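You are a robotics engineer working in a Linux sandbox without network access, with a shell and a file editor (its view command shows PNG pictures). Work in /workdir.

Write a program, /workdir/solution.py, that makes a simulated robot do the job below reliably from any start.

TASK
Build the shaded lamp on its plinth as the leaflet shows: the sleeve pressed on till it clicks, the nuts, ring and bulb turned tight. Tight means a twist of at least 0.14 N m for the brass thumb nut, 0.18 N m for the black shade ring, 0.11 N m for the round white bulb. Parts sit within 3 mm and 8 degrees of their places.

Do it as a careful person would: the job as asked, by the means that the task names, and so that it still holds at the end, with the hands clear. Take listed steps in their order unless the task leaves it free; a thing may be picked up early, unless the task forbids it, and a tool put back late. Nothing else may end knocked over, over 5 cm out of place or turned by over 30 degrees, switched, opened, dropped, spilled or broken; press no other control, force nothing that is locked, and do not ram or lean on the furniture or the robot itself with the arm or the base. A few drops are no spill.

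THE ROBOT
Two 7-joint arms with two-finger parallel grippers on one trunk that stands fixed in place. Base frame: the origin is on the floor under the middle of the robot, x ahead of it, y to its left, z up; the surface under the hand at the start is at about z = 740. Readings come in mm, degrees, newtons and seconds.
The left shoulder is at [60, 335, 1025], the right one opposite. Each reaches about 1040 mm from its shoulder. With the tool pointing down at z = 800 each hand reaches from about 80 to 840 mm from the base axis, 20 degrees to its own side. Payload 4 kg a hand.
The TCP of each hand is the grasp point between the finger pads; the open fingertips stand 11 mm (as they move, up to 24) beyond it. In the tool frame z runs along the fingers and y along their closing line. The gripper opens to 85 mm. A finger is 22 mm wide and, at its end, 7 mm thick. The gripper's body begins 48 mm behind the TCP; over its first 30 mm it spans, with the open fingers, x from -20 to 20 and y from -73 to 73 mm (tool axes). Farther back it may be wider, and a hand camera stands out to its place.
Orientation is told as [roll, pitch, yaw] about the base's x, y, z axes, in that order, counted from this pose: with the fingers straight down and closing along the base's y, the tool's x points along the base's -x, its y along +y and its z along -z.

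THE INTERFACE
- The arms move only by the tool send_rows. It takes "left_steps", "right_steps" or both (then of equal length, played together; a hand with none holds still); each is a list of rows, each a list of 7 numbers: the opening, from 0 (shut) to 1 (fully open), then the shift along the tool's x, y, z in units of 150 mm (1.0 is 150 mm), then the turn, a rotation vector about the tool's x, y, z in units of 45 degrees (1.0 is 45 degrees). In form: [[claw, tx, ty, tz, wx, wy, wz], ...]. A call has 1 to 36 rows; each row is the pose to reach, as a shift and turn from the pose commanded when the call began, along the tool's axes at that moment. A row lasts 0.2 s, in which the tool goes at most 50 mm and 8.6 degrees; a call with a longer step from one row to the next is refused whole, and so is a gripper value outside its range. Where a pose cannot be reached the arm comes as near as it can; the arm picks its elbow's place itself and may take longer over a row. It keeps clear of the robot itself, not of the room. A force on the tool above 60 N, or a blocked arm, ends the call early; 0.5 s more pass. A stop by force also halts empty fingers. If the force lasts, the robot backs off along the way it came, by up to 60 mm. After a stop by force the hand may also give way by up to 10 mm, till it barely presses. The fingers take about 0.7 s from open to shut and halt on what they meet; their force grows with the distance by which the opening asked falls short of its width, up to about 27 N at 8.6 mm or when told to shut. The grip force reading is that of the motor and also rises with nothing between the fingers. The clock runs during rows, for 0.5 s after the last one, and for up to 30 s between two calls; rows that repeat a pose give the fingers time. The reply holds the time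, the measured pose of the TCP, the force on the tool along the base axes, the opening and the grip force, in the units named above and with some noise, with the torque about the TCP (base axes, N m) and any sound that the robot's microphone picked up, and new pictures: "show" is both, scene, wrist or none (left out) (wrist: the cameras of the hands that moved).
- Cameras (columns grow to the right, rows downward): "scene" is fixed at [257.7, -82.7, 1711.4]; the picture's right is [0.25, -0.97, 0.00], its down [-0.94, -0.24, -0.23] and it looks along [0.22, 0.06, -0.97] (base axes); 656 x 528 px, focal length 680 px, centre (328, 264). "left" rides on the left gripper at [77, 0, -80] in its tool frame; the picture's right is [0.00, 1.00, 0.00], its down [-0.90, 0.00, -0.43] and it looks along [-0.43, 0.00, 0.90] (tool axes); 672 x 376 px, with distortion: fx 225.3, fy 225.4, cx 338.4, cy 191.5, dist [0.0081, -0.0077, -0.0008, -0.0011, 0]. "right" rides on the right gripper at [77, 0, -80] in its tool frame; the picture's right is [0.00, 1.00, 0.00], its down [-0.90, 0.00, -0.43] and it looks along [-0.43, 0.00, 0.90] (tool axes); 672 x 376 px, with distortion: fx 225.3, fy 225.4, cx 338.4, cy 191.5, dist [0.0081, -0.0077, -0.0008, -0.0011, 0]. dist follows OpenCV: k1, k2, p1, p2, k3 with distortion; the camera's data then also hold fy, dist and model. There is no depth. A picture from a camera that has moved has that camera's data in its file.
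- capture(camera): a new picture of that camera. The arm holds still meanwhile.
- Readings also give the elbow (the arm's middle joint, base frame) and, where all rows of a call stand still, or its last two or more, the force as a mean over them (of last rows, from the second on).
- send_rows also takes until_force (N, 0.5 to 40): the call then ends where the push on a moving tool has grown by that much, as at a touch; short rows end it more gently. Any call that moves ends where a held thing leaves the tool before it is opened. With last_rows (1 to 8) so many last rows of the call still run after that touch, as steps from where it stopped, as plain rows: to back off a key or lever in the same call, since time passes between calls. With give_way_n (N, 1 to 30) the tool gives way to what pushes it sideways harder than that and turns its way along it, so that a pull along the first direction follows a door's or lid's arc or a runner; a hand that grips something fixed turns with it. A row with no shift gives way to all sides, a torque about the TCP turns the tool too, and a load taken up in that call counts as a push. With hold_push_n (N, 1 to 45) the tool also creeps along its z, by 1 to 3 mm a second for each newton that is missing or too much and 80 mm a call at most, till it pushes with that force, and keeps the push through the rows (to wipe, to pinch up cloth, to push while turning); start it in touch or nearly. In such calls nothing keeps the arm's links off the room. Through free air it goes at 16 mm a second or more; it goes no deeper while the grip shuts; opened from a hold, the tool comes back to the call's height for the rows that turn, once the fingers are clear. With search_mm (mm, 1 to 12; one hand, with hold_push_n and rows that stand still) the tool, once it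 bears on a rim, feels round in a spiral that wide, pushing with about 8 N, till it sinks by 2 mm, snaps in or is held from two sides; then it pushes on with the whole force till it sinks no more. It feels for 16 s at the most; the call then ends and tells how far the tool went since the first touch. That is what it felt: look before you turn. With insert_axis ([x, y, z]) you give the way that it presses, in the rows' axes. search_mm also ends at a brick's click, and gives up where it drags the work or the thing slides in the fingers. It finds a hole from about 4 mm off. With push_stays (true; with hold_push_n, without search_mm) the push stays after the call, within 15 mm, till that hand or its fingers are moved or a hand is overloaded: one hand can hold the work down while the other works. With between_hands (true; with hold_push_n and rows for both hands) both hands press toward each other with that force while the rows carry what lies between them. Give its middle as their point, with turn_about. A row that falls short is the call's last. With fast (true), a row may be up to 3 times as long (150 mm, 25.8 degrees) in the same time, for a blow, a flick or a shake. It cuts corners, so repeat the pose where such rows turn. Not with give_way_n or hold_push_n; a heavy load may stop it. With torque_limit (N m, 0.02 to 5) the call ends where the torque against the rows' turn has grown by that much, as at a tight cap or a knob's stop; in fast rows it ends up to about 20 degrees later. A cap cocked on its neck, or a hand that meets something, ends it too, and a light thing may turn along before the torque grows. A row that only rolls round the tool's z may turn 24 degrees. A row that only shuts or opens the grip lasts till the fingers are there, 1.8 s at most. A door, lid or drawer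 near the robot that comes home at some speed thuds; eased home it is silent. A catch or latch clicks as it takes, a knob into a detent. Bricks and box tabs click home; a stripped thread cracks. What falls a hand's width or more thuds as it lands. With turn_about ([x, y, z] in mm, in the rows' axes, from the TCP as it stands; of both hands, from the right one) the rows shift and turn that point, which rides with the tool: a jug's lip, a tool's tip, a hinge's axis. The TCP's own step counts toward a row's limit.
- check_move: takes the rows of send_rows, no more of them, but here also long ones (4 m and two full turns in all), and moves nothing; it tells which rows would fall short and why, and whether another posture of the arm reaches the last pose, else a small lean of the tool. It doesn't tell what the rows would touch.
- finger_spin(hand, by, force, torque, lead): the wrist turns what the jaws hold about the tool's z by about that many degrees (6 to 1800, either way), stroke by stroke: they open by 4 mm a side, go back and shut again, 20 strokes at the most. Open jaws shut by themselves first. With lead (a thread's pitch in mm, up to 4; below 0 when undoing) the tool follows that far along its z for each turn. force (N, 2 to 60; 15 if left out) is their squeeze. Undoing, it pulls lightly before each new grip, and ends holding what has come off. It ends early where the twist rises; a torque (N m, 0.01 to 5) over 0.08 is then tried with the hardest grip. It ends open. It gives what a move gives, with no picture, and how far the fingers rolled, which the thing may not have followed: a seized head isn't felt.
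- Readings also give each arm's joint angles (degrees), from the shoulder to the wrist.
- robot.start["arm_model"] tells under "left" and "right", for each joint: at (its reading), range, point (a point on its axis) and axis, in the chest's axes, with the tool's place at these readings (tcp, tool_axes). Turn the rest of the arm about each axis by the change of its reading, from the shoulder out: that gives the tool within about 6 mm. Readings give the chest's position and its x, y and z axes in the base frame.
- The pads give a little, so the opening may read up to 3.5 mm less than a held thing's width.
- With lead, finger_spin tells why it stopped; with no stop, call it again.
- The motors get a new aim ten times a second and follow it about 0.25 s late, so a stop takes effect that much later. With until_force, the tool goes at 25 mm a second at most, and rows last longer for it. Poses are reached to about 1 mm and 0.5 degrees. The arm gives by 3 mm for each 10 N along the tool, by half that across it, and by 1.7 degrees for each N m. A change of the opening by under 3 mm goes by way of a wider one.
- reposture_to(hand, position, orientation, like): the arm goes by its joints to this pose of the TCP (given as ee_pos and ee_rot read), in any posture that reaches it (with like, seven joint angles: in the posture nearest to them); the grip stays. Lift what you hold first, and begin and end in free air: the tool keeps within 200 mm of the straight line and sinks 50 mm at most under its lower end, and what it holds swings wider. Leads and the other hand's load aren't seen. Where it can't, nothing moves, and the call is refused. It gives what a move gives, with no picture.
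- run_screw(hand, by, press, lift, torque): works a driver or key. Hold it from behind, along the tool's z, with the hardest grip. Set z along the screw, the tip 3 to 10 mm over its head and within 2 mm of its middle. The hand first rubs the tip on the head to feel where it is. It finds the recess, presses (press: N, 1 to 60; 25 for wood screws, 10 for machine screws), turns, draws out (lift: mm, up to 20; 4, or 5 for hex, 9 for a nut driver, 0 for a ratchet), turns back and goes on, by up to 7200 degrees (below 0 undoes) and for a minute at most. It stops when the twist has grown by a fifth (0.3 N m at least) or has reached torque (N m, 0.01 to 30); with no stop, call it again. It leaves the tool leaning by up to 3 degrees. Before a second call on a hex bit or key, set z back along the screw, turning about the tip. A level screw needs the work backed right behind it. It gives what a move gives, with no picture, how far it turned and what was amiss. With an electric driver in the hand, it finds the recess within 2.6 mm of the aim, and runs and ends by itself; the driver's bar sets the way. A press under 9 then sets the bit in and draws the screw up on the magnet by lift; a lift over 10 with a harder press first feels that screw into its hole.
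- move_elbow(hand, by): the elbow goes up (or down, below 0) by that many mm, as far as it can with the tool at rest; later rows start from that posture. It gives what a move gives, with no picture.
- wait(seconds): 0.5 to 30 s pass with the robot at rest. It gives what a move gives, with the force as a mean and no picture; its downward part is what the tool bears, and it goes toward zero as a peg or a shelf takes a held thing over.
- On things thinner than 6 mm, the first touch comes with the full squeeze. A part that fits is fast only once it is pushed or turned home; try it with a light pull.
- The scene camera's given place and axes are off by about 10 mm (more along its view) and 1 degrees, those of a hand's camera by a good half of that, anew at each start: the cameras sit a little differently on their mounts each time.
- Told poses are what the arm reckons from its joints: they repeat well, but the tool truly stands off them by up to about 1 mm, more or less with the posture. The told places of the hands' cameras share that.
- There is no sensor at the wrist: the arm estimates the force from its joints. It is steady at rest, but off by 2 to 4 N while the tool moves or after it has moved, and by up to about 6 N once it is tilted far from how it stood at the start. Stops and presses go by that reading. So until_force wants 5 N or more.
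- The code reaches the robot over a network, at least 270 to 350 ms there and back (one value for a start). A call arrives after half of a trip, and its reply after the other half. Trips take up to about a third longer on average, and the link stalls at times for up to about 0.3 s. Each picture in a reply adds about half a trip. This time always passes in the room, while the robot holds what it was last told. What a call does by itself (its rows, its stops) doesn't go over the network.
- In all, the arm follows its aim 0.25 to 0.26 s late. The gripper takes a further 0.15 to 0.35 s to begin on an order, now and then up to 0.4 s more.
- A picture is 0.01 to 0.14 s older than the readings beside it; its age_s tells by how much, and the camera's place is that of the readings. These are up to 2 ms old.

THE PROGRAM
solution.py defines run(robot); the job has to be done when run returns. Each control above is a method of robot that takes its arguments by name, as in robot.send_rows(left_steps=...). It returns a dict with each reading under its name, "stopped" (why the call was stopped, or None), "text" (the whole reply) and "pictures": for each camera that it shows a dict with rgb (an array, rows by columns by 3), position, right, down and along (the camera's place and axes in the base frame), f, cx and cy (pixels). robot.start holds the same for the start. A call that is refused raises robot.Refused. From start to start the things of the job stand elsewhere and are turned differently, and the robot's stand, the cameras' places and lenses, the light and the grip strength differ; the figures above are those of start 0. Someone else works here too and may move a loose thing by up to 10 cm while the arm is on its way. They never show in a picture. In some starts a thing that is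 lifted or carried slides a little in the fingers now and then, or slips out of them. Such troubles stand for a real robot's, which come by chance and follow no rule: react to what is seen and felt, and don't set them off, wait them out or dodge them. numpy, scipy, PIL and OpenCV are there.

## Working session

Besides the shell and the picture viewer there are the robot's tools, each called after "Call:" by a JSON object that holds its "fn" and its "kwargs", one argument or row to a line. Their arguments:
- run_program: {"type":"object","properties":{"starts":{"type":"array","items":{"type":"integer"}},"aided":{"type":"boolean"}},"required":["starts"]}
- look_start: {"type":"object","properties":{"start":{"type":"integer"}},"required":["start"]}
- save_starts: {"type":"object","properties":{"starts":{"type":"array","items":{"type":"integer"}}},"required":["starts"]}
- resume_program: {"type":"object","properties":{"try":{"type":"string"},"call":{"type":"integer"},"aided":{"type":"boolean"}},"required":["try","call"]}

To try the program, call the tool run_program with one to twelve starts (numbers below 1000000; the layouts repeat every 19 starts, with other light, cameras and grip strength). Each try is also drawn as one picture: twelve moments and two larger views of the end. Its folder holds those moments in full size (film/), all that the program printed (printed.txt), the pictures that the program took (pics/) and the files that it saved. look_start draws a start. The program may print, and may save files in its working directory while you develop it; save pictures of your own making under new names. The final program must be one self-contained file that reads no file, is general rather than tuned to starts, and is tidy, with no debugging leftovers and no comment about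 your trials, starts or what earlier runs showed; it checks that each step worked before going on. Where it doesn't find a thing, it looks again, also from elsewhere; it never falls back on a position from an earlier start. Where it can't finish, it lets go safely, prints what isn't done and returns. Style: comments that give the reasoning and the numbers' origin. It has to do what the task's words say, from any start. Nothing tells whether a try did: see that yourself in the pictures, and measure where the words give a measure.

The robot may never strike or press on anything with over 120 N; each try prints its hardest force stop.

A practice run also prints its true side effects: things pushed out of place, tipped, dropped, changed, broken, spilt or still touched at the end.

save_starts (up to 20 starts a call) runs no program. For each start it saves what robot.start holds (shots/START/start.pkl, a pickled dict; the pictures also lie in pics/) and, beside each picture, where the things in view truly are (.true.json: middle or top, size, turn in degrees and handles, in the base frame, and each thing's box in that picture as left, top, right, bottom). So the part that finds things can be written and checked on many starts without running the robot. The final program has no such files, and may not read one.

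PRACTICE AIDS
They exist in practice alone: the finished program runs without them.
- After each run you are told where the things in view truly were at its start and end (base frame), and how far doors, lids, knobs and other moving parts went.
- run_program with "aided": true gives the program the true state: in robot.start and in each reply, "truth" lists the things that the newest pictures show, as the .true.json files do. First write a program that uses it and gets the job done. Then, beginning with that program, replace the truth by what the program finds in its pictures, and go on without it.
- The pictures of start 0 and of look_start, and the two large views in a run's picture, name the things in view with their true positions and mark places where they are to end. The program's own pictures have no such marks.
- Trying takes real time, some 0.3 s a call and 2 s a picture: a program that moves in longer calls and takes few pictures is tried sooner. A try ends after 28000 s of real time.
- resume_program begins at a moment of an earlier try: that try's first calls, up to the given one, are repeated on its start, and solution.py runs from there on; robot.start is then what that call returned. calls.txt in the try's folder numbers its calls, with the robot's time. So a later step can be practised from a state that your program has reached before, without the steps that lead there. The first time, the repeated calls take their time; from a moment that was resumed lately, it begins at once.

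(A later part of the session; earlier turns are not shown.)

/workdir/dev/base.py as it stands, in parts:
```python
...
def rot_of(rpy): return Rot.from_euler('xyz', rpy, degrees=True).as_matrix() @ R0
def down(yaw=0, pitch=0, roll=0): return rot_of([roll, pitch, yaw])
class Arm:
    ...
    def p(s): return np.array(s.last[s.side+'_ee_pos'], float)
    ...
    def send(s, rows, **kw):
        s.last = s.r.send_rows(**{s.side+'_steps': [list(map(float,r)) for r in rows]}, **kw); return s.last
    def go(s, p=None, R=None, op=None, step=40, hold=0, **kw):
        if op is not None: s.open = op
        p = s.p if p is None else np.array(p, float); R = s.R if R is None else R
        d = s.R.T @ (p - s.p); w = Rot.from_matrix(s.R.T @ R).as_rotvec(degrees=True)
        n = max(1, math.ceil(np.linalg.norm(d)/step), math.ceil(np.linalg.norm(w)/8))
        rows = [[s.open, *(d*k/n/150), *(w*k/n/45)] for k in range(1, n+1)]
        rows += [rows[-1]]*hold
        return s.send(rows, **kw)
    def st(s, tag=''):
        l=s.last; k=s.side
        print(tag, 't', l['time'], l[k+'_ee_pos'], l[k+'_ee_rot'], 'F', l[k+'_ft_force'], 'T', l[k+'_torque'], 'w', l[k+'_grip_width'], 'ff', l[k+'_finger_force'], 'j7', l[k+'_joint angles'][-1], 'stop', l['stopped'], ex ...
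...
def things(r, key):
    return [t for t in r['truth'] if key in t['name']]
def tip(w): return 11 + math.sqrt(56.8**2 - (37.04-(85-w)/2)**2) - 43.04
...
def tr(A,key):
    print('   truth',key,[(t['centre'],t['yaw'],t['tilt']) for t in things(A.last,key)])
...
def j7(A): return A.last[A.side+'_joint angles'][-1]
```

View /workdir/w/m.png

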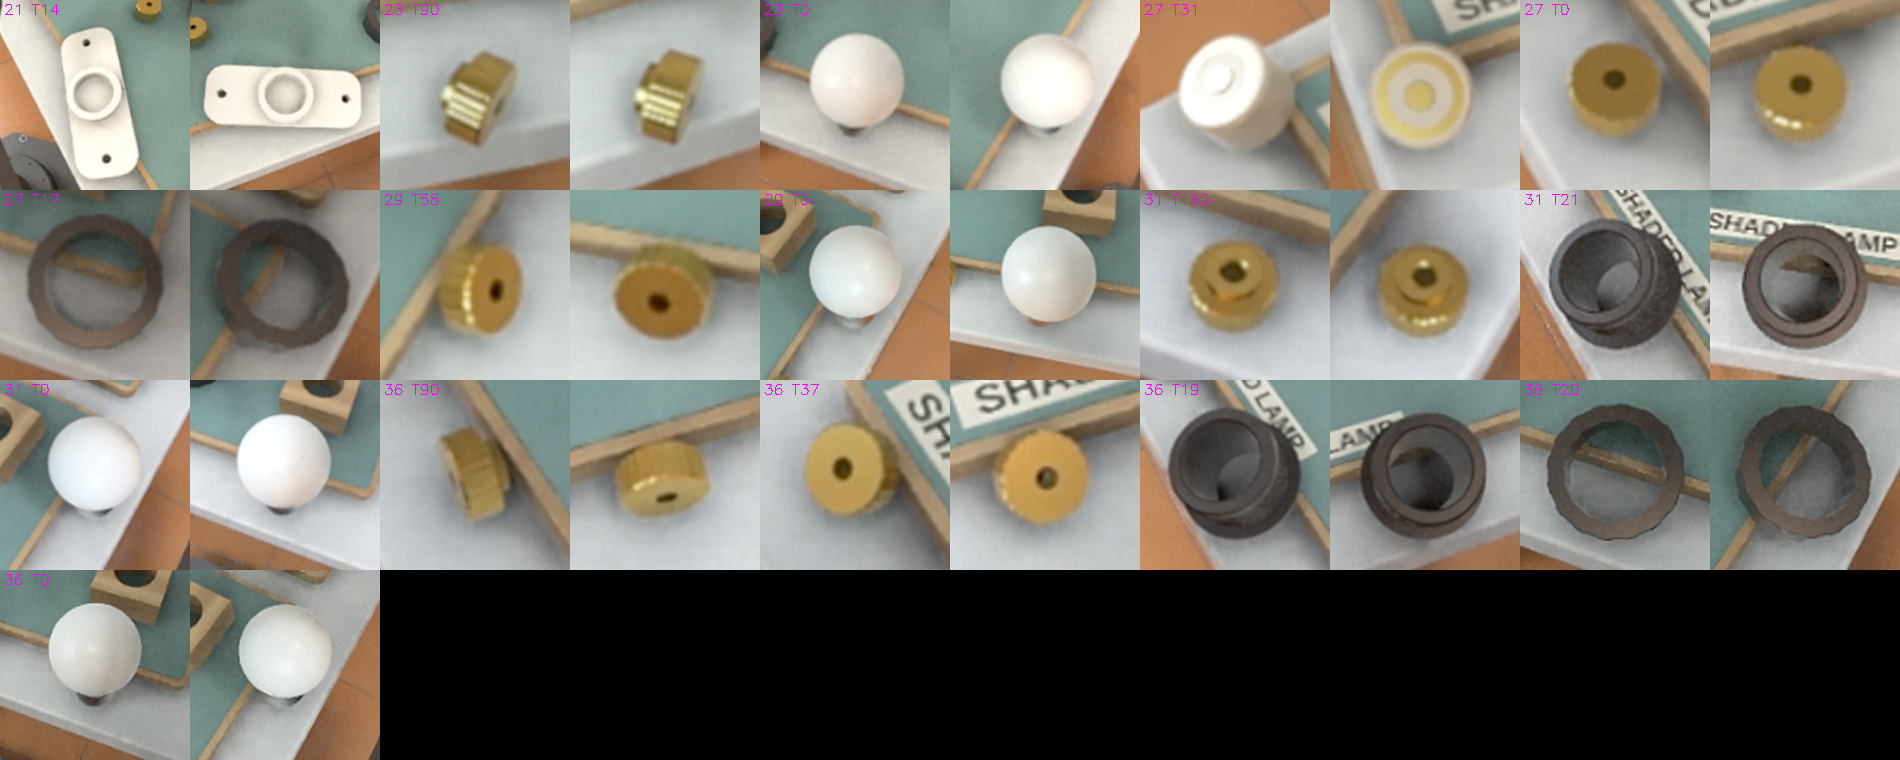

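```bash
cd /workdir
cat >> dev/base.py <<'EOF'
import builtins
_log=open('log.txt','w')
def print(*a): builtins.print(*a,file=_log,flush=True)
EOF
cat dev/base.py > solution.py; cat >> solution.py <<'EOF'
def run(robot):
    L = Arm(robot, 'left'); A = Arm(robot, 'right')
    print(robot.check_move(right_steps=[[1,0,0,0,0,0,-3.5],[1,0,0,0,0,0,-7],[1,-3,0,0,0,0,-7]]))
    print(robot.check_move(right_steps=[[1,0,0,0,0,0,2]]))
    print(robot.check_move(left_steps=[[1,0,0,.5,0,0,0]]))
    A.go([400,-450,1050])
    P=[575,-40]; c=[626,161]
    L.go([c[0],c[1],830],down(97),op=0.75)
    L.to([c[0],c[1],753.5+tip(44)],down(97),step=20); L.grip(0); L.dz(50,step=25)
    L.to([P[0],P[1],790+1.5+tip(44)],down(90))
    L.dz(-20,until_force=8); L.st('down'); L.grip(60); L.dz(50,step=25)
    c=[552,89]
    L.go([c[0],c[1],850],down(90),op=50/85)
    L.to([c[0],c[1],762+tip(28)],down(90),step=25); L.grip(0); L.dz(60,step=30)
    L.to([P[0],P[1],790+10+tip(28)],down(90))
    L.dz(-14,until_force=6); L.st('down'); L.grip(40); L.dz(60,step=30)
    c=[468,104]
    L.go([c[0],c[1],870],down(90),op=65/85)
    L.to([c[0],c[1],771+tip(40)],down(90),step=25); L.grip(0); L.dz(70,step=35)
    L.to([P[0],P[1],801+19+tip(40)],down(90))
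    L.dz(-20,until_force=6); L.st('down')
    L.still(3,hold_push_n=15); L.st('push')
    L.grip(60); L.dz(70,step=35); L.go([400,400,1000],down(0))
    # shade
    R=rot_of([49,0,-20]); er=np.array([math.cos(math.radians(-110)),math.sin(math.radians(-110)),0])
    def tcp(c): return np.array(c,float)+49*er+[0,0,11.9]-24*R[:,2]
    g=tcp([575,-235,752])
    A.go(g-60*R[:,2]+[0,0,60],R,op=10/85); A.to(g-25*R[:,2],R,show='wrist'); A.st('pre')
    A.go(g,R,step=4,until_force=6,show='wrist'); A.st('in'); tr(A,'enamel')
    A.grip(0,show='wrist'); A.st('shut'); tr(A,'enamel')
    A.dz(90,step=20,show='wrist'); A.st('lift'); tr(A,'enamel')
    A.to(tcp([*P,838]),R,show='wrist'); A.st('over'); tr(A,'enamel'); tr(A,'sleeve')
    s=things(A.last,'enamel')[0]['centre']; k=things(A.last,'sleeve')[0]['centre']
    A.go(A.p+[k[0]-s[0],k[1]-s[1],0],show='wrist'); tr(A,'enamel')
    A.dz(-45,until_force=5,show='wrist'); A.st('down'); tr(A,'enamel')
    A.grip(12); A.go(A.p-30*R[:,2],step=10,show='wrist'); A.st('out'); tr(A,'enamel')
    A.dz(80,step=40)
    def screw(key,pitch,w,lim,n):
        for k in range(n):
            A.grip(w+7); A.st('open')
            A.roll(-(A.last['right_ee_rot'][2]*0+320) if k else -40); A.st('back')
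            A.grip(0); A.st('shut')
            A.roll(320,feed=pitch*320/360,torque_limit=lim,show='wrist'); A.st('turn'); tr(A,key)
            if A.last['stopped']: break
        A.still(3); A.st('still')
    c=[441,-40]
    A.go([c[0],c[1],880],down(-20),op=75/85)
    A.to([c[0],c[1],757+tip(56)],down(-20),step=25); A.grip(0); A.st('ring'); A.dz(90,step=30)
    A.to([P[0],P[1],833+5+tip(56)],down(-20),show='wrist'); tr(A,'ring')
    A.dz(-30,until_force=6,show='wrist'); A.st('down'); tr(A,'ring')
    screw('ring',2,56,0.3,12)
    A.grip(66); A.dz(100,step=35,show='wrist'); tr(A,'ring'); tr(A,'enamel')
    y=A.last['right_ee_rot'][2]; print('yaw',y)
    A.roll(-(100-j7(A)))
    c=[459,-133]
    A.go([c[0],c[1],900],down(-20),op=70/85)
    A.to([c[0],c[1],808-12+tip(45)],down(-20),step=25); A.grip(0); A.st('bulb'); A.dz(90,step=30)
    A.to([P[0],P[1],833+44+tip(45)],down(-20),show='wrist'); tr(A,'bulb')
    A.dz(-40,until_force=6,show='wrist'); A.st('down'); tr(A,'bulb')
    screw('bulb',3.6,45,0.2,6)
    A.grip(66); A.dz(70,step=35,show='wrist'); tr(A,'bulb')
EOF
```

```text
(no output)
```

Call:
{"fn": "run_program", "kwargs": {
  "starts": [14],
  "aided": true
}}

```text
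start 14: the program ran to its end; ended at 330 s after 128 calls; force stops 0; side effects: none; picture: runs/007_start14/film.png
truly, at the start (base frame, mm): porcelain lamp holder middle [626.0, 161.0, 759.0], turned 97.0 degrees; contact insert middle [552.0, 89.0, 761.0], turned -116.0 degrees; enamel lamp shade middle [575.0, -235.0, 763.0], turned -90.0 degrees; brass thumb nut middle [420.0, 163.0, 758.0], turned 52.0 degrees; brass thumb nut middle [534.0, 167.0, 758.0], turned 167.0 degrees; black holder sleeve middle [468.0, 104.0, 772.0], turned 77.0 degrees; black shade ring middle [441.0, -40.0, 758.0], turned 75.0 degrees; round white bulb middle [459.0, -133.0, 791.0], turned -97.0 degrees; orange pin keeper middle [535.0, -363.0, 758.0], turned -90.0 degrees; flat mains blade middle [545.0, -421.0, 766.0], turned -90.0 degrees; green circuit board middle [465.0, -425.0, 766.0], turned -90.0 degrees; lamp plinth middle [575.0, -40.0, 769.0], turned -90.0 degrees; shaded lamp work board middle [525.0, -40.0, 757.0], turned -90.0 degrees; flat mains blade middle [545.0, -459.0, 766.0], turned -90.0 degrees; night light back shell middle [541.0, -555.0, 783.0], turned -90.0 degrees; shaded lamp leaflet middle [791.0, -38.0, 873.0], turned -86.0 degrees
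truly, at the end (base frame, mm): porcelain lamp holder middle [575.0, -39.0, 781.0], turned 91.0 degrees; contact insert middle [575.0, -40.0, 789.0], turned 143.0 degrees; enamel lamp shade middle [575.0, -39.0, 816.0], turned -73.0 degrees; brass thumb nut middle [420.0, 163.0, 758.0], turned 52.0 degrees; brass thumb nut middle [534.0, 167.0, 758.0], turned 167.0 degrees; black holder sleeve middle [574.0, -39.0, 808.0], turned 23.0 degrees; black shade ring middle [574.0, -39.0, 815.0], turned 17.0 degrees; round white bulb middle [574.0, -39.0, 838.0], turned 142.0 degrees; lamp plinth middle [575.0, -39.0, 769.0], turned -88.0 degrees; shaded lamp work board middle [525.0, -40.0, 757.0], turned -90.0 degrees; shaded lamp leaflet middle [791.0, -38.0, 873.0], turned -86.0 degrees; orange pin keeper middle [535.0, -363.0, 758.0], turned -90.0 degrees; flat mains blade middle [545.0, -421.0, 766.0], turned -90.0 degrees; green circuit board middle [465.0, -425.0, 766.0], turned -90.0 degrees; flat mains blade middle [545.0, -459.0, 766.0], turned -90.0 degrees
```

```bash
cd /workdir; grep -v -e '^open' -e '^shut t[1-9][0-9][0-9]' $(ls -d runs/* | tail -1)/log.txt | cut -c1-900
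```

```text
{'stopped': None, 'text': 'right hand would fall short: row 1, 2, 3 (row 1: joint 6, 7 at its end (1 is at the shoulder); short by 1.0 mm and 89.0 degrees; no clear posture reaches the last pose from here)', 'right hand would fall short': 'row 1, 2, 3 (row 1: joint 6, 7 at its end (1 is at the shoulder); short by 1.0 mm and 89.0 degrees; no clear posture reaches the last pose from here)', 'truth': [{'name': 'porcelain lamp holder', 'centre': [626.0, 161.0, 759.0], 'size': [116.0, 44.0, 14.0], 'yaw': 97.0, 'tilt': 0, 'foot_top_z': [752.0, 766.0]}, {'name': 'contact insert', 'centre': [552.0, 89.0, 761.0], 'size': [28.0, 28.0, 18.0], 'yaw': -116.0, 'tilt': 0, 'foot_top_z': [752.0, 770.0]}, {'name': 'enamel lamp shade', 'centre': [575.0, -235.0, 763.0], 'size': [120.0, 120.0, 21.0], 'yaw': -90.0, 'tilt': 0, 'foot_top_z': [752.0, 773.0]}, {'name': 'brass thumb nut', 'centre': [420.0, 163.0, 
{'stopped': None, 'text': 'every row is in reach', 'every row is in reach': '', 'truth': [{'name': 'porcelain lamp holder', 'centre': [626.0, 161.0, 759.0], 'size': [116.0, 44.0, 14.0], 'yaw': 97.0, 'tilt': 0, 'foot_top_z': [752.0, 766.0]}, {'name': 'contact insert', 'centre': [552.0, 89.0, 761.0], 'size': [28.0, 28.0, 18.0], 'yaw': -116.0, 'tilt': 0, 'foot_top_z': [752.0, 770.0]}, {'name': 'enamel lamp shade', 'centre': [575.0, -235.0, 763.0], 'size': [120.0, 120.0, 21.0], 'yaw': -90.0, 'tilt': 0, 'foot_top_z': [752.0, 773.0]}, {'name': 'brass thumb nut', 'centre': [420.0, 163.0, 758.0], 'size': [22.0, 22.0, 12.0], 'yaw': 52.0, 'tilt': 0, 'foot_top_z': [752.0, 764.0]}, {'name': 'brass thumb nut', 'centre': [534.0, 167.0, 758.0], 'size': [22.0, 22.0, 12.0], 'yaw': 167.0, 'tilt': 0, 'foot_top_z': [752.0, 764.0]}, {'name': 'black holder sleeve', 'centre': [468.0, 104.0, 772.0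], 'size': [50
{'stopped': None, 'text': 'every row is in reach', 'every row is in reach': '', 'truth': [{'name': 'porcelain lamp holder', 'centre': [626.0, 161.0, 759.0], 'size': [116.0, 44.0, 14.0], 'yaw': 97.0, 'tilt': 0, 'foot_top_z': [752.0, 766.0]}, {'name': 'contact insert', 'centre': [552.0, 89.0, 761.0], 'size': [28.0, 28.0, 18.0], 'yaw': -116.0, 'tilt': 0, 'foot_top_z': [752.0, 770.0]}, {'name': 'enamel lamp shade', 'centre': [575.0, -235.0, 763.0], 'size': [120.0, 120.0, 21.0], 'yaw': -90.0, 'tilt': 0, 'foot_top_z': [752.0, 773.0]}, {'name': 'brass thumb nut', 'centre': [420.0, 163.0, 758.0], 'size': [22.0, 22.0, 12.0], 'yaw': 52.0, 'tilt': 0, 'foot_top_z': [752.0, 764.0]}, {'name': 'brass thumb nut', 'centre': [534.0, 167.0, 758.0], 'size': [22.0, 22.0, 12.0], 'yaw': 167.0, 'tilt': 0, 'foot_top_z': [752.0, 764.0]}, {'name': 'black holder sleeve', 'centre': [468.0, 104.0, 772.0], 'size': [50
down t19/28 [575.1, -40.3, 797.9] [-0.1, 0.0, 90.0] F [-1.3, 0.1, 2.0] Tz 0.04 w 43.9 ff 19.9 j7 52.3 stopped in row 10 (left hand): the force on the tool changed by as much as was asked 
down t35/46 [575.1, -40.5, 814.6] [0.1, 0.1, 89.9] F [-0.2, 0.4, 2.2] Tz 0.15 w 28.1 ff 19.9 j7 52.2 stopped in row 7 (left hand): the force on the tool changed by as much as was asked 
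down t51/67 [575.6, -40.2, 829.7] [-0.1, 0.1, 90.0] F [0.0, 0.7, 2.2] Tz 0.09 w 38.9 ff 19.3 j7 51.7 stopped in row 10 (left hand): the force on the tool changed by as much as was asked ['heard: snap']
push t52/70 [576.0, -40.3, 829.4] [0.0, 0.2, 90.1] F [-3.3, 2.7, 11.6] Tz 0.17 w 38.9 ff 19.3 j7 51.6  
pre t64/83 [545.6, -316.9, 796.1] [49.1, 0.1, -20.0] F [1.6, 0.7, 3.2] Tz 0.09 w 9.4 ff 0.0 j7 157.6  
in t67/86 [552.7, -297.6, 779.8] [49.1, 0.1, -20.0] F [1.1, 0.1, 2.0] Tz 0.04 w 9.4 ff 0.1 j7 156.3  
   truth enamel [([575.0, -235.0, 763.0], -90.0, 0)]
shut t68/89 [552.7, -297.5, 779.7] [49.0, 0.1, -20.0] F [0.7, -0.5, 1.7] Tz 0.03 w 2.9 ff 15.6 j7 156.2  
   truth enamel [([575.0, -235.0, 764.0], -90.0, 2)]
lift t70/92 [551.7, -296.7, 870.2] [48.8, 0.0, -20.1] F [1.5, 1.2, -2.2] Tz -0.13 w 2.9 ff 15.6 j7 153.0  
   truth enamel [([575.0, -234.0, 854.0], -90.0, 1)]
over t74/98 [552.1, -103.5, 865.6] [49.3, -0.1, -20.0] F [2.3, 1.4, -0.6] Tz -0.02 w 2.9 ff 15.7 j7 133.6  
   truth enamel [([575.0, -40.0, 850.0], -90.0, 2)]
   truth sleeve [([575.0, -41.0, 808.0], 76.0, 0)]
   truth enamel [([575.0, -41.0, 850.0], -90.0, 2)]
down t80/109 [551.1, -104.7, 831.0] [49.3, -0.2, -20.0] F [2.3, 1.4, 1.0] Tz 0.05 w 2.9 ff 15.0 j7 134.4 stopped in row 20 (right hand): the force on the tool changed by as much as was asked 
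   truth enamel [([574.0, -42.0, 817.0], -90.0, 3)]
out t83/115 [543.4, -126.5, 851.1] [48.9, -0.4, -20.0] F [1.9, 1.9, -0.8] Tz -0.08 w 11.9 ff 0.0 j7 134.6  
   truth enamel [([574.0, -41.0, 816.0], -90.0, 0)]
ring t92/125 [441.0, -39.5, 777.2] [0.2, -0.2, -20.0] F [-0.1, 0.2, -0.7] Tz -0.07 w 55.4 ff 19.9 j7 90.6  
   truth ring [([575.0, -41.0, 840.0], 75.0, 0)]
down t100/142 [574.8, -40.1, 839.2] [-0.2, -0.2, -19.9] F [0.4, -1.3, 1.4] Tz 0.02 w 55.4 ff 20.0 j7 109.1 stopped in row 13 (right hand): the force on the tool changed by as much as was asked ['heard: pop']
   truth ring [([575.0, -41.0, 821.0], 75.0, 0)]
back t104/147 [574.6, -40.3, 839.0] [0.0, 0.1, 19.9] F [0.3, 3.0, 2.0] Tz -0.06 w 62.6 ff 0.1 j7 137.1  
turn t111/175 [574.7, -39.7, 838.3] [-0.1, 0.0, 59.7] F [1.1, 1.8, 2.7] Tz -0.08 w 55.4 ff 19.4 j7 -119.3  
   truth ring [([575.0, -40.0, 820.0], 115.0, 0)]
back t119/184 [575.0, -40.3, 837.5] [-0.4, 0.1, 20.0] F [-0.7, 0.6, 0.4] Tz 0.02 w 62.6 ff 0.1 j7 136.9  
turn t126/213 [574.8, -40.4, 836.8] [-0.3, 0.0, 59.8] F [0.6, 0.0, 3.2] Tz -0.02 w 55.4 ff 19.9 j7 -119.0  
   truth ring [([575.0, -40.0, 819.0], 155.0, 0)]
back t134/223 [574.5, -40.4, 835.4] [0.0, 0.0, 20.0] F [1.3, 0.9, 0.4] Tz -0.03 w 62.6 ff 0.1 j7 136.9  
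turn t141/255 [575.0, -40.7, 835.1] [-0.3, 0.1, 59.7] F [-0.9, 2.3, 1.5] Tz -0.11 w 54.0 ff 20.2 j7 -118.5  
   truth ring [([575.0, -40.0, 818.0], -165.0, 0)]
back t148/266 [574.9, -40.6, 834.2] [-0.2, 0.1, 19.9] F [-0.3, 1.2, 1.0] Tz 0.02 w 63.7 ff 0.0 j7 134.0  
turn t156/293 [574.8, -40.5, 833.0] [-0.3, 0.1, 59.9] F [-1.2, -0.1, 4.9] Tz -0.14 w 55.4 ff 19.3 j7 -113.6  
   truth ring [([575.0, -40.0, 818.0], -126.0, 0)]
back t163/301 [574.7, -39.8, 831.8] [-0.2, 0.1, 20.1] F [-1.3, -0.2, 0.4] Tz -0.03 w 62.6 ff 0.1 j7 135.1  
turn t171/327 [574.8, -40.1, 831.3] [-0.3, 0.2, 59.6] F [-0.6, 0.4, 3.1] Tz -0.19 w 55.4 ff 20.0 j7 -113.9  
   truth ring [([575.0, -40.0, 817.0], -86.0, 0)]
back t178/337 [574.5, -39.8, 830.8] [0.1, 0.1, 20.0] F [2.2, 0.4, 1.3] Tz -0.02 w 62.6 ff 0.1 j7 135.1  
turn t185/369 [574.9, -40.1, 829.5] [-0.1, 0.2, 59.7] F [-1.9, -1.8, 3.4] Tz -0.06 w 54.0 ff 20.1 j7 -113.7  
   truth ring [([575.0, -40.0, 817.0], -45.0, 0)]
back t193/379 [574.2, -40.0, 828.2] [-0.2, 0.1, 20.1] F [1.5, 1.5, 2.4] Tz 0.01 w 63.7 ff 0.0 j7 134.8  
turn t200/410 [574.1, -40.2, 827.6] [-0.1, 0.1, 59.5] F [0.0, 0.6, 3.5] Tz -0.11 w 55.4 ff 20.1 j7 -118.9  
   truth ring [([575.0, -39.0, 816.0], -6.0, 0)]
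back t208/424 [574.3, -39.5, 826.4] [0.0, 0.0, 20.3] F [0.0, -0.1, 3.4] Tz -0.17 w 62.6 ff 0.0 j7 137.5  ['heard: snap']
turn t211/439 [574.4, -39.4, 826.8] [0.0, 0.0, -7.9] F [0.1, 2.8, 0.9] Tz -0.24 w 54.4 ff 19.5 j7 118.1 stopped in row 3 (right hand): the torque grew by the amount asked 
   truth ring [([575.0, -39.0, 816.0], -25.0, 0)]
still t213/448 [574.5, -39.4, 826.8] [0.0, 0.0, -7.5] F [0.0, 2.4, 0.4] Tz -0.2 w 54.4 ff 19.1 j7 118.4  
   truth ring [([575.0, -39.0, 816.0], -25.0, 0)]
   truth enamel [([575.0, -39.0, 816.0], -140.0, 0)]
yaw -7.5
bulb t226/470 [459.2, -132.6, 817.8] [0.2, 0.1, -20.2] F [1.1, 1.0, 1.5] Tz -0.04 w 44.6 ff 19.7 j7 108.9  
   truth bulb [([575.0, -40.0, 873.0], -97.0, 0)]
down t236/487 [574.7, -39.6, 873.7] [-0.1, 0.0, -20.2] F [-1.1, -0.5, 2.4] Tz 0.06 w 44.6 ff 19.9 j7 113.9 stopped in row 15 (right hand): the force on the tool changed by as much as was asked 
   truth bulb [([575.0, -40.0, 847.0], -97.0, 0)]
back t239/492 [575.3, -40.3, 873.3] [0.1, -0.1, 19.8] F [-0.3, 2.5, 2.2] Tz 0.03 w 51.8 ff 0.0 j7 141.0  
turn t248/516 [575.0, -39.6, 870.8] [0.1, -0.2, 59.8] F [1.9, 0.5, 0.6] Tz -0.16 w 44.6 ff 20.0 j7 -118.2  
   truth bulb [([575.0, -40.0, 844.0], -58.0, 0)]
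back t256/527 [574.0, -38.4, 870.1] [0.3, 0.1, 19.7] F [0.2, -0.1, 0.2] Tz 0.05 w 51.8 ff 0.1 j7 137.4  
turn t264/546 [574.0, -38.8, 867.7] [0.2, -0.2, 59.7] F [1.0, 1.5, 2.3] Tz -0.07 w 44.6 ff 19.4 j7 -119.6  ['heard: pop']
   truth bulb [([574.0, -39.0, 841.0], -17.0, 0)]
back t271/556 [574.4, -39.0, 867.1] [0.1, -0.1, 20.0] F [0.1, 2.2, -0.4] Tz -0.13 w 51.8 ff 0.2 j7 137.3  
turn t279/580 [574.7, -38.7, 864.7] [0.0, -0.1, 59.6] F [1.3, 1.6, 3.1] Tz -0.16 w 44.6 ff 19.5 j7 -119.7  
   truth bulb [([575.0, -39.0, 838.0], 22.0, 0)]
back t286/590 [574.6, -39.0, 864.0] [0.3, -0.2, 20.0] F [1.8, 0.2, -0.4] Tz -0.1 w 51.8 ff 0.1 j7 137.2  
turn t294/620 [574.7, -39.1, 863.1] [0.1, -0.4, 59.5] F [-0.5, -0.1, 5.8] Tz -0.1 w 44.6 ff 19.7 j7 -119.5  
   truth bulb [([574.0, -39.0, 838.0], 62.0, 0)]
back t301/633 [574.4, -39.3, 859.9] [0.4, 0.0, 20.1] F [0.3, 0.1, -1.0] Tz -0.05 w 51.8 ff 0.1 j7 137.3  
turn t309/665 [574.8, -39.3, 860.3] [0.1, -0.1, 59.9] F [-1.8, -1.7, 5.0] Tz -0.16 w 44.3 ff 20.0 j7 -118.5  
   truth bulb [([575.0, -39.0, 838.0], 102.0, 0)]
back t316/676 [574.2, -39.0, 857.4] [0.4, 0.1, 20.0] F [0.3, 1.7, 0.9] Tz -0.16 w 51.8 ff 0.2 j7 139.7  
turn t324/706 [574.5, -38.8, 857.0] [0.1, 0.0, 59.6] F [-0.7, -0.7, 7.6] Tz -0.09 w 44.3 ff 19.5 j7 -120.3  
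   truth bulb [([574.0, -39.0, 838.0], 142.0, 0)]
still t326/710 [574.5, -39.0, 856.9] [0.1, 0.0, 59.6] F [-0.7, -0.5, 7.1] Tz -0.07 w 44.3 ff 19.6 j7 -120.2  
   truth bulb [([574.0, -39.0, 838.0], 142.0, 0)]
```

```bash
cd /workdir
sed -n 26,34p runs/007_start14/calls.txt | tr '\n' ';'
cat dev/base.py > solution.py; cat >> solution.py <<'EOF'
def run(robot):
    L = Arm(robot, 'left'); L.open=0
    def snap():
        L.still(3,hold_push_n=12); L.st('push'); L.dz(0.5); L.grip(46); L.still(2); L.st('free'); tr(L,'sleeve')
    def step(v,w=(0,0,0),n=14,tag=''):
        for k in range(n):
            L.send([[0,*(np.array(v)/150),*(np.array(w)/45)]]*3); L.st(tag+str(L.last['left_torque']))
            if 'heard' in L.last['text']: break
        return k+1
    L.grip(46); p=L.p; R=L.R; L.st('start'); L.grip(0); L.st('shut')
    k=step([0,0,-0.7],tag='pull',n=8)
    step([0,0,0.7],tag='press',n=k+5); snap()
    L.to(p,R); L.grip(0)
    k=step([0,0,0],[0,0,2],tag='twist',n=9); L.grip(46); L.to(p,R); L.grip(0); snap()
    L.to(p,R); L.grip(0)
    k=step([0,0.6,0],tag='side',n=9); L.to(p,R); snap()
EOF
```

```text
26 40.4 s send_rows;27 41.6 s send_rows;28 43.8 s send_rows;29 45.1 s send_rows;30 47.0 s send_rows;31 48.2 s send_rows;32 51.1 s send_rows;33 52.5 s send_rows;34 54.6 s send_rows;
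```

Call:
{"fn": "resume_program", "kwargs": {
  "try": "007_start14",
  "call": 33,
  "aided": true
}}

```text
start 14: the program ran to its end; ended at 149 s after 65 calls; force stops 0; side effects: none; picture: runs/008_start14/film.png
truly, at the start (base frame, mm): porcelain lamp holder middle [626.0, 161.0, 759.0], turned 97.0 degrees; contact insert middle [552.0, 89.0, 761.0], turned -116.0 degrees; enamel lamp shade middle [575.0, -235.0, 763.0], turned -90.0 degrees; brass thumb nut middle [420.0, 163.0, 758.0], turned 52.0 degrees; brass thumb nut middle [534.0, 167.0, 758.0], turned 167.0 degrees; black holder sleeve middle [468.0, 104.0, 772.0], turned 77.0 degrees; black shade ring middle [441.0, -40.0, 758.0], turned 75.0 degrees; round white bulb middle [459.0, -133.0, 791.0], turned -97.0 degrees; orange pin keeper middle [535.0, -363.0, 758.0], turned -90.0 degrees; flat mains blade middle [545.0, -421.0, 766.0], turned -90.0 degrees; green circuit board middle [465.0, -425.0, 766.0], turned -90.0 degrees; lamp plinth middle [575.0, -40.0, 769.0], turned -90.0 degrees; shaded lamp work board middle [525.0, -40.0, 757.0], turned -90.0 degrees; flat mains blade middle [545.0, -459.0, 766.0], turned -90.0 degrees; night light back shell middle [541.0, -555.0, 783.0], turned -90.0 degrees; shaded lamp leaflet middle [791.0, -38.0, 873.0], turned -86.0 degrees
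truly, at the end (base frame, mm): porcelain lamp holder middle [574.0, -40.0, 781.0], turned 89.0 degrees; contact insert middle [574.0, -40.0, 789.0], turned -118.0 degrees; enamel lamp shade middle [575.0, -235.0, 763.0], turned -90.0 degrees; brass thumb nut middle [420.0, 163.0, 758.0], turned 52.0 degrees; brass thumb nut middle [534.0, 167.0, 758.0], turned 167.0 degrees; black holder sleeve middle [574.0, -40.0, 808.0], turned 75.0 degrees; black shade ring middle [441.0, -40.0, 758.0], turned 75.0 degrees; round white bulb middle [459.0, -133.0, 791.0], turned -97.0 degrees; lamp plinth middle [575.0, -40.0, 769.0], turned -91.0 degrees; shaded lamp work board middle [525.0, -40.0, 757.0], turned -90.0 degrees; shaded lamp leaflet middle [791.0, -38.0, 873.0], turned -86.0 degrees; green circuit board middle [465.0, -425.0, 766.0], turned -90.0 degrees; flat mains blade middle [545.0, -459.0, 766.0], turned -90.0 degrees; flat mains blade middle [545.0, -421.0, 766.0], turned -90.0 degrees; night light back shell middle [541.0, -555.0, 783.0], turned -90.0 degrees; black panda ear middle [424.0, -605.0, 763.0], turned -90.0 degrees
```

```bash
cd /workdir; cat $(ls -d runs/* | tail -1)/log.txt | sed 's/ ff .* j7 [-0-9.]*//; s/ t[0-9]*\/[0-9]*//; s/Tz [-0-9.]* //'
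```

```text
start [575.3, -40.3, 829.4] [-0.1, 0.2, 90.1] F [0.7, 0.2, 1.3] w 46.1  
shut [575.3, -40.3, 829.6] [-0.1, 0.2, 90.1] F [-0.1, 0.6, 2.0] w 38.9  
pull[0.09, 0.18, 0.05] [575.4, -40.3, 829.6] [-0.1, 0.2, 90.1] F [-3.4, 3.4, 13.8] w 38.9  
pull[0.1, 0.21, 0.07] [575.5, -40.4, 829.6] [-0.1, 0.2, 90.1] F [-2.8, 3.1, 13.3] w 38.9  
pull[0.03, 0.17, 0.04] [575.5, -40.5, 829.6] [-0.2, 0.2, 90.1] F [-1.3, 2.7, 11.0] w 38.9  
pull[0.06, 0.16, 0.06] [575.6, -40.5, 829.6] [-0.2, 0.2, 90.1] F [-0.8, 2.3, 9.6] w 38.9  
pull[0.09, 0.1, 0.04] [575.6, -40.6, 829.6] [-0.2, 0.2, 90.1] F [-1.1, 2.0, 9.2] w 38.9  
pull[0.11, 0.11, 0.05] [575.6, -40.6, 829.6] [-0.2, 0.2, 90.1] F [-0.6, 1.6, 7.7] w 38.9  
pull[0.05, 0.12, 0.04] [575.6, -40.6, 829.6] [-0.2, 0.2, 90.1] F [0.1, 1.6, 6.0] w 38.9  
pull[0.08, 0.05, 0.01] [575.6, -40.6, 829.6] [-0.2, 0.2, 90.1] F [0.3, 1.0, 4.6] w 38.9  
press[0.09, 0.09, 0.01] [575.6, -40.6, 829.6] [-0.2, 0.2, 90.1] F [-0.1, 1.4, 5.7] w 38.9  
press[0.13, 0.13, -0.01] [575.6, -40.6, 829.6] [-0.2, 0.2, 90.1] F [-0.5, 1.9, 7.3] w 38.9  
press[0.14, 0.15, 0.01] [575.6, -40.6, 829.6] [-0.2, 0.2, 90.1] F [-0.5, 1.8, 7.3] w 38.9  
press[0.13, 0.21, 0.0] [575.7, -40.6, 829.6] [-0.2, 0.2, 90.1] F [-0.5, 2.2, 8.9] w 38.9  
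press[0.12, 0.13, 0.02] [575.7, -40.7, 829.6] [-0.2, 0.2, 90.1] F [-1.6, 2.5, 10.3] w 38.9  
press[0.12, 0.11, 0.0] [575.7, -40.7, 829.6] [-0.2, 0.2, 90.1] F [-1.6, 2.4, 9.8] w 38.9  
press[0.16, 0.1, 0.02] [575.8, -40.7, 829.6] [-0.2, 0.2, 90.1] F [-2.1, 2.6, 11.2] w 38.9  
press[0.15, 0.08, -0.01] [575.8, -40.7, 829.6] [-0.2, 0.2, 90.1] F [-3.0, 3.1, 12.6] w 38.9  
press[0.13, 0.12, -0.01] [575.9, -40.7, 829.6] [-0.2, 0.2, 90.1] F [-2.6, 3.2, 12.4] w 38.9  
press[0.2, 0.12, 0.0] [575.9, -40.7, 829.6] [-0.2, 0.2, 90.1] F [-3.1, 3.4, 13.9] w 38.9  
press[0.2, 0.15, 0.02] [576.0, -40.7, 829.6] [-0.2, 0.3, 90.1] F [-3.5, 3.6, 15.2] w 38.9  
press[0.16, 0.23, 0.03] [576.4, -40.8, 829.3] [-0.2, 0.3, 90.2] F [-3.7, 4.2, 16.7] w 38.9  
press[0.16, 0.25, 0.03] [576.4, -40.8, 829.3] [-0.2, 0.3, 90.2] F [-3.6, 4.1, 16.8] w 38.9  
push [576.4, -40.8, 829.4] [-0.2, 0.3, 90.2] F [-2.5, 4.1, 12.9] w 38.9  
free [576.4, -40.8, 829.4] [-0.1, 0.3, 90.1] F [-0.6, 0.4, 0.7] w 46.1  
   truth sleeve [([576.0, -41.0, 808.0], 76.0, 0)]
twist[0.0, -0.24, 0.19] [575.2, -39.6, 828.4] [0.0, 0.3, 88.6] F [1.4, 1.6, 5.7] w 38.9  
twist[0.06, -0.16, 0.45] [575.3, -39.3, 828.4] [0.0, 0.3, 87.3] F [1.4, 0.6, 6.3] w 38.9  
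twist[-0.02, -0.23, 0.5] [575.4, -39.0, 828.4] [0.0, 0.0, 85.1] F [0.8, 1.1, 6.0] w 39.2  
twist[0.06, -0.43, 0.47] [575.4, -39.3, 828.3] [0.0, 0.1, 83.3] F [-0.7, 0.9, 7.0] w 39.6  
twist[0.01, -0.02, 0.48] [575.1, -39.7, 828.1] [0.0, 0.3, 81.1] F [2.2, -0.2, 7.2] w 39.6  
twist[0.09, 0.04, 0.47] [575.1, -40.2, 828.1] [0.0, 0.4, 78.8] F [2.0, -0.5, 6.3] w 39.6  
twist[-0.09, -0.2, 0.39] [575.1, -39.9, 828.1] [-0.1, 0.3, 76.6] F [1.0, -1.0, 6.0] w 40.0  
twist[0.0, -0.13, 0.26] [575.1, -40.4, 828.1] [0.0, 0.0, 74.5] F [1.0, -0.3, 5.9] w 40.0  
twist[-0.05, -0.18, 0.34] [574.9, -40.6, 828.1] [-0.1, 0.4, 72.6] F [1.3, -0.8, 6.0] w 40.0  
push [575.8, -39.3, 828.5] [0.0, 0.1, 90.1] F [-2.2, 0.9, 10.8] w 38.9  
free [575.8, -39.2, 828.6] [0.1, 0.0, 90.1] F [0.4, -0.2, 0.5] w 46.1  
   truth sleeve [([576.0, -39.0, 808.0], 75.0, 0)]
side[-0.01, -0.04, 0.01] [574.9, -40.5, 828.4] [-0.2, 0.4, 90.1] F [0.9, 0.4, 4.7] w 38.9  
side[-0.03, 0.0, 0.0] [574.9, -40.5, 828.4] [-0.2, 0.4, 90.1] F [1.1, 0.7, 4.2] w 38.9  
side[-0.05, 0.09, -0.09] [574.6, -40.5, 828.5] [-0.4, 0.4, 90.1] F [2.9, 0.9, 4.4] w 38.9  
side[-0.15, -0.04, -0.08] [574.4, -40.5, 828.5] [-0.4, 0.4, 90.1] F [2.7, 1.5, 4.7] w 38.9  
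side[-0.01, 0.0, 0.02] [574.0, -40.4, 828.5] [-0.6, 0.4, 90.2] F [3.7, 0.9, 4.4] w 38.9  
side[0.03, 0.09, 0.05] [573.9, -40.4, 828.5] [-0.5, 0.4, 90.2] F [4.2, 0.6, 4.5] w 38.9  
side[0.04, 0.0, 0.03] [573.7, -40.2, 828.6] [-0.6, 0.4, 90.2] F [4.3, 0.6, 4.7] w 38.9  
side[0.1, -0.29, -0.04] [573.4, -40.1, 828.6] [-0.8, 0.5, 90.3] F [4.7, -0.2, 3.1] w 38.9  
side[0.06, -0.23, -0.04] [573.3, -40.1, 828.7] [-0.8, 0.5, 90.4] F [4.9, 0.1, 3.2] w 38.9  
push [574.5, -40.2, 828.5] [0.0, 0.3, 90.1] F [0.4, 1.5, 9.9] w 38.9  
free [574.5, -40.3, 828.5] [0.0, 0.3, 90.1] F [0.1, 0.0, 0.6] w 46.1  
   truth sleeve [([574.0, -40.0, 808.0], 75.0, 0)]
```

```bash
cd /workdir
cat dev/base.py > solution.py; cat >> solution.py <<'EOF'
def run(robot):
    L = Arm(robot, 'left'); A = Arm(robot, 'right')
    var=int(robot.start['pictures']['scene']['rgb'].sum())%3; push=[0,6,12][var]; print('PUSH',push)
    A.go([400,-450,1050])
    def screw(A,key,xy,z,pitch,w,lim,n,push):
        y0=-100 if A.side=='left' else 10
        for k in range(n):
            A.grip(w+7)
            back=min(330,j7(A)+150 if A.side=='left' else 150-j7(A))
            yaw=A.last[A.side+'_ee_rot'][2]
            if k==0: back=(y0-yaw)%360 if A.side=='left' else y0-yaw
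            else: back=320
            A.roll(-back,feed=-2)
            A.to([xy[0],xy[1],z],down(A.last[A.side+'_ee_rot'][2]))
            A.grip(0); A.st('shut')
            kw=dict(hold_push_n=push) if push else dict(feed=pitch*320/360)
            A.roll(320,torque_limit=lim,**kw); A.st('turn')
            z=max(A.p[2],z-pitch)
            if A.last['stopped']: break
        A.still(3,show='wrist'); A.st('still'); tr(A,key)
        A.call('finger_spin',hand=A.side,by=60,force=20,torque=lim,lead=pitch)
        A.still(1,show='wrist'); tr(A,key); tr(A,'sleeve')
    P=[575,-40]; c=[626,161]
    L.go([c[0],c[1],830],down(97),op=0.75)
    L.to([c[0],c[1],753.5+tip(44)],down(97),step=20); L.grip(0); L.dz(50,step=25)
    L.to([P[0],P[1],790+1.5+tip(44)],down(90))
    L.dz(-20,until_force=8); L.st('down'); L.grip(60); L.dz(50,step=25)
    for c,s in (([534,167],45),):
        L.go([c[0],c[1],850],down(90),op=45/85)
        L.to([c[0],c[1],755.5+tip(22)],down(90),step=25); L.grip(0); L.dz(60,step=30)
        L.to([P[0],P[1]+s,790+3.5+tip(22)],down(90))
        L.dz(-14,until_force=6); L.st('down')
        screw(L,'nut',[P[0],P[1]+s],L.p[2],1,22,0.2,9,push/2)
        L.dz(50,step=25); L.roll(50-j7(L))
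    c=[552,89]
    L.go([c[0],c[1],850],down(90),op=50/85)
    L.to([c[0],c[1],762+tip(28)],down(90),step=25); L.grip(0); L.dz(60,step=30)
    L.to([P[0],P[1],790+10+tip(28)],down(90))
    L.dz(-14,until_force=6); L.st('down'); L.grip(40); L.dz(60,step=30)
    c=[468,104]
    L.go([c[0],c[1],870],down(90),op=65/85)
    L.to([c[0],c[1],775+tip(40)],down(90),step=25); L.grip(0); L.dz(70,step=35)
    L.to([P[0],P[1],801+23+tip(40)],down(90))
    L.dz(-20,until_force=6); L.st('down')
    L.still(3,hold_push_n=15); L.st('push')
    L.grip(60); L.dz(70,step=35); L.go([400,400,1000],down(0))
    R=rot_of([49,0,-20]); er=np.array([math.cos(math.radians(-110)),math.sin(math.radians(-110)),0])
    def tcp(c): return np.array(c,float)+49*er+[0,0,11.9]-24*R[:,2]
    g=tcp([575,-235,752])
    A.go(g-60*R[:,2]+[0,0,60],R,op=10/85); A.to(g-25*R[:,2],R)
    A.go(g,R,step=4,until_force=6); A.grip(0); A.dz(90,step=20)
    A.to(tcp([*P,838]),R,show='wrist')
    s=things(A.last,'enamel')[0]['centre']; k=things(A.last,'sleeve')[0]['centre']
    A.go(A.p+[k[0]-s[0],k[1]-s[1],0])
    A.dz(-45,until_force=5); A.st('down')
    A.grip(12); A.go(A.p-30*R[:,2],step=10); A.st('out')
    A.dz(80,step=40)
    c=[441,-40]
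    A.go([c[0],c[1],880],down(-20),op=75/85)
    A.to([c[0],c[1],757+tip(56)],down(-20),step=25); A.grip(0); A.st('ring'); A.dz(90,step=30,show='wrist')
    k=things(A.last,'sleeve')[0]['centre']
    A.to([k[0],k[1],833+5+tip(56)],down(-20),show='wrist'); tr(A,'ring'); tr(A,'sleeve')
    if push: A.dz(-6); A.still(10,hold_push_n=push,show='wrist')
    else: A.dz(-24,step=1,until_force=6,show='wrist')
    A.st('down'); tr(A,'ring')
    screw(A,'ring',k,A.p[2],2,56,0.3,8,push)
    A.dz(100,step=35)
    A.roll(100-j7(A))
    c=[459,-133]
    A.go([c[0],c[1],900],down(-20),op=70/85)
    A.to([c[0],c[1],808-12+tip(45)],down(-20),step=25); A.grip(0); A.st('bulb'); A.dz(90,step=30,show='wrist')
    k=things(A.last,'sleeve')[0]['centre']
    A.to([k[0],k[1],833+44+tip(45)],down(-20))
    A.dz(-40,until_force=6,show='wrist'); A.st('down'); tr(A,'bulb')
    screw(A,'bulb',k,A.p[2],3.6,45,0.2,5,push)
    A.dz(70,step=35,show='wrist'); tr(A,'bulb')
EOF
```

```text
(no output)
```

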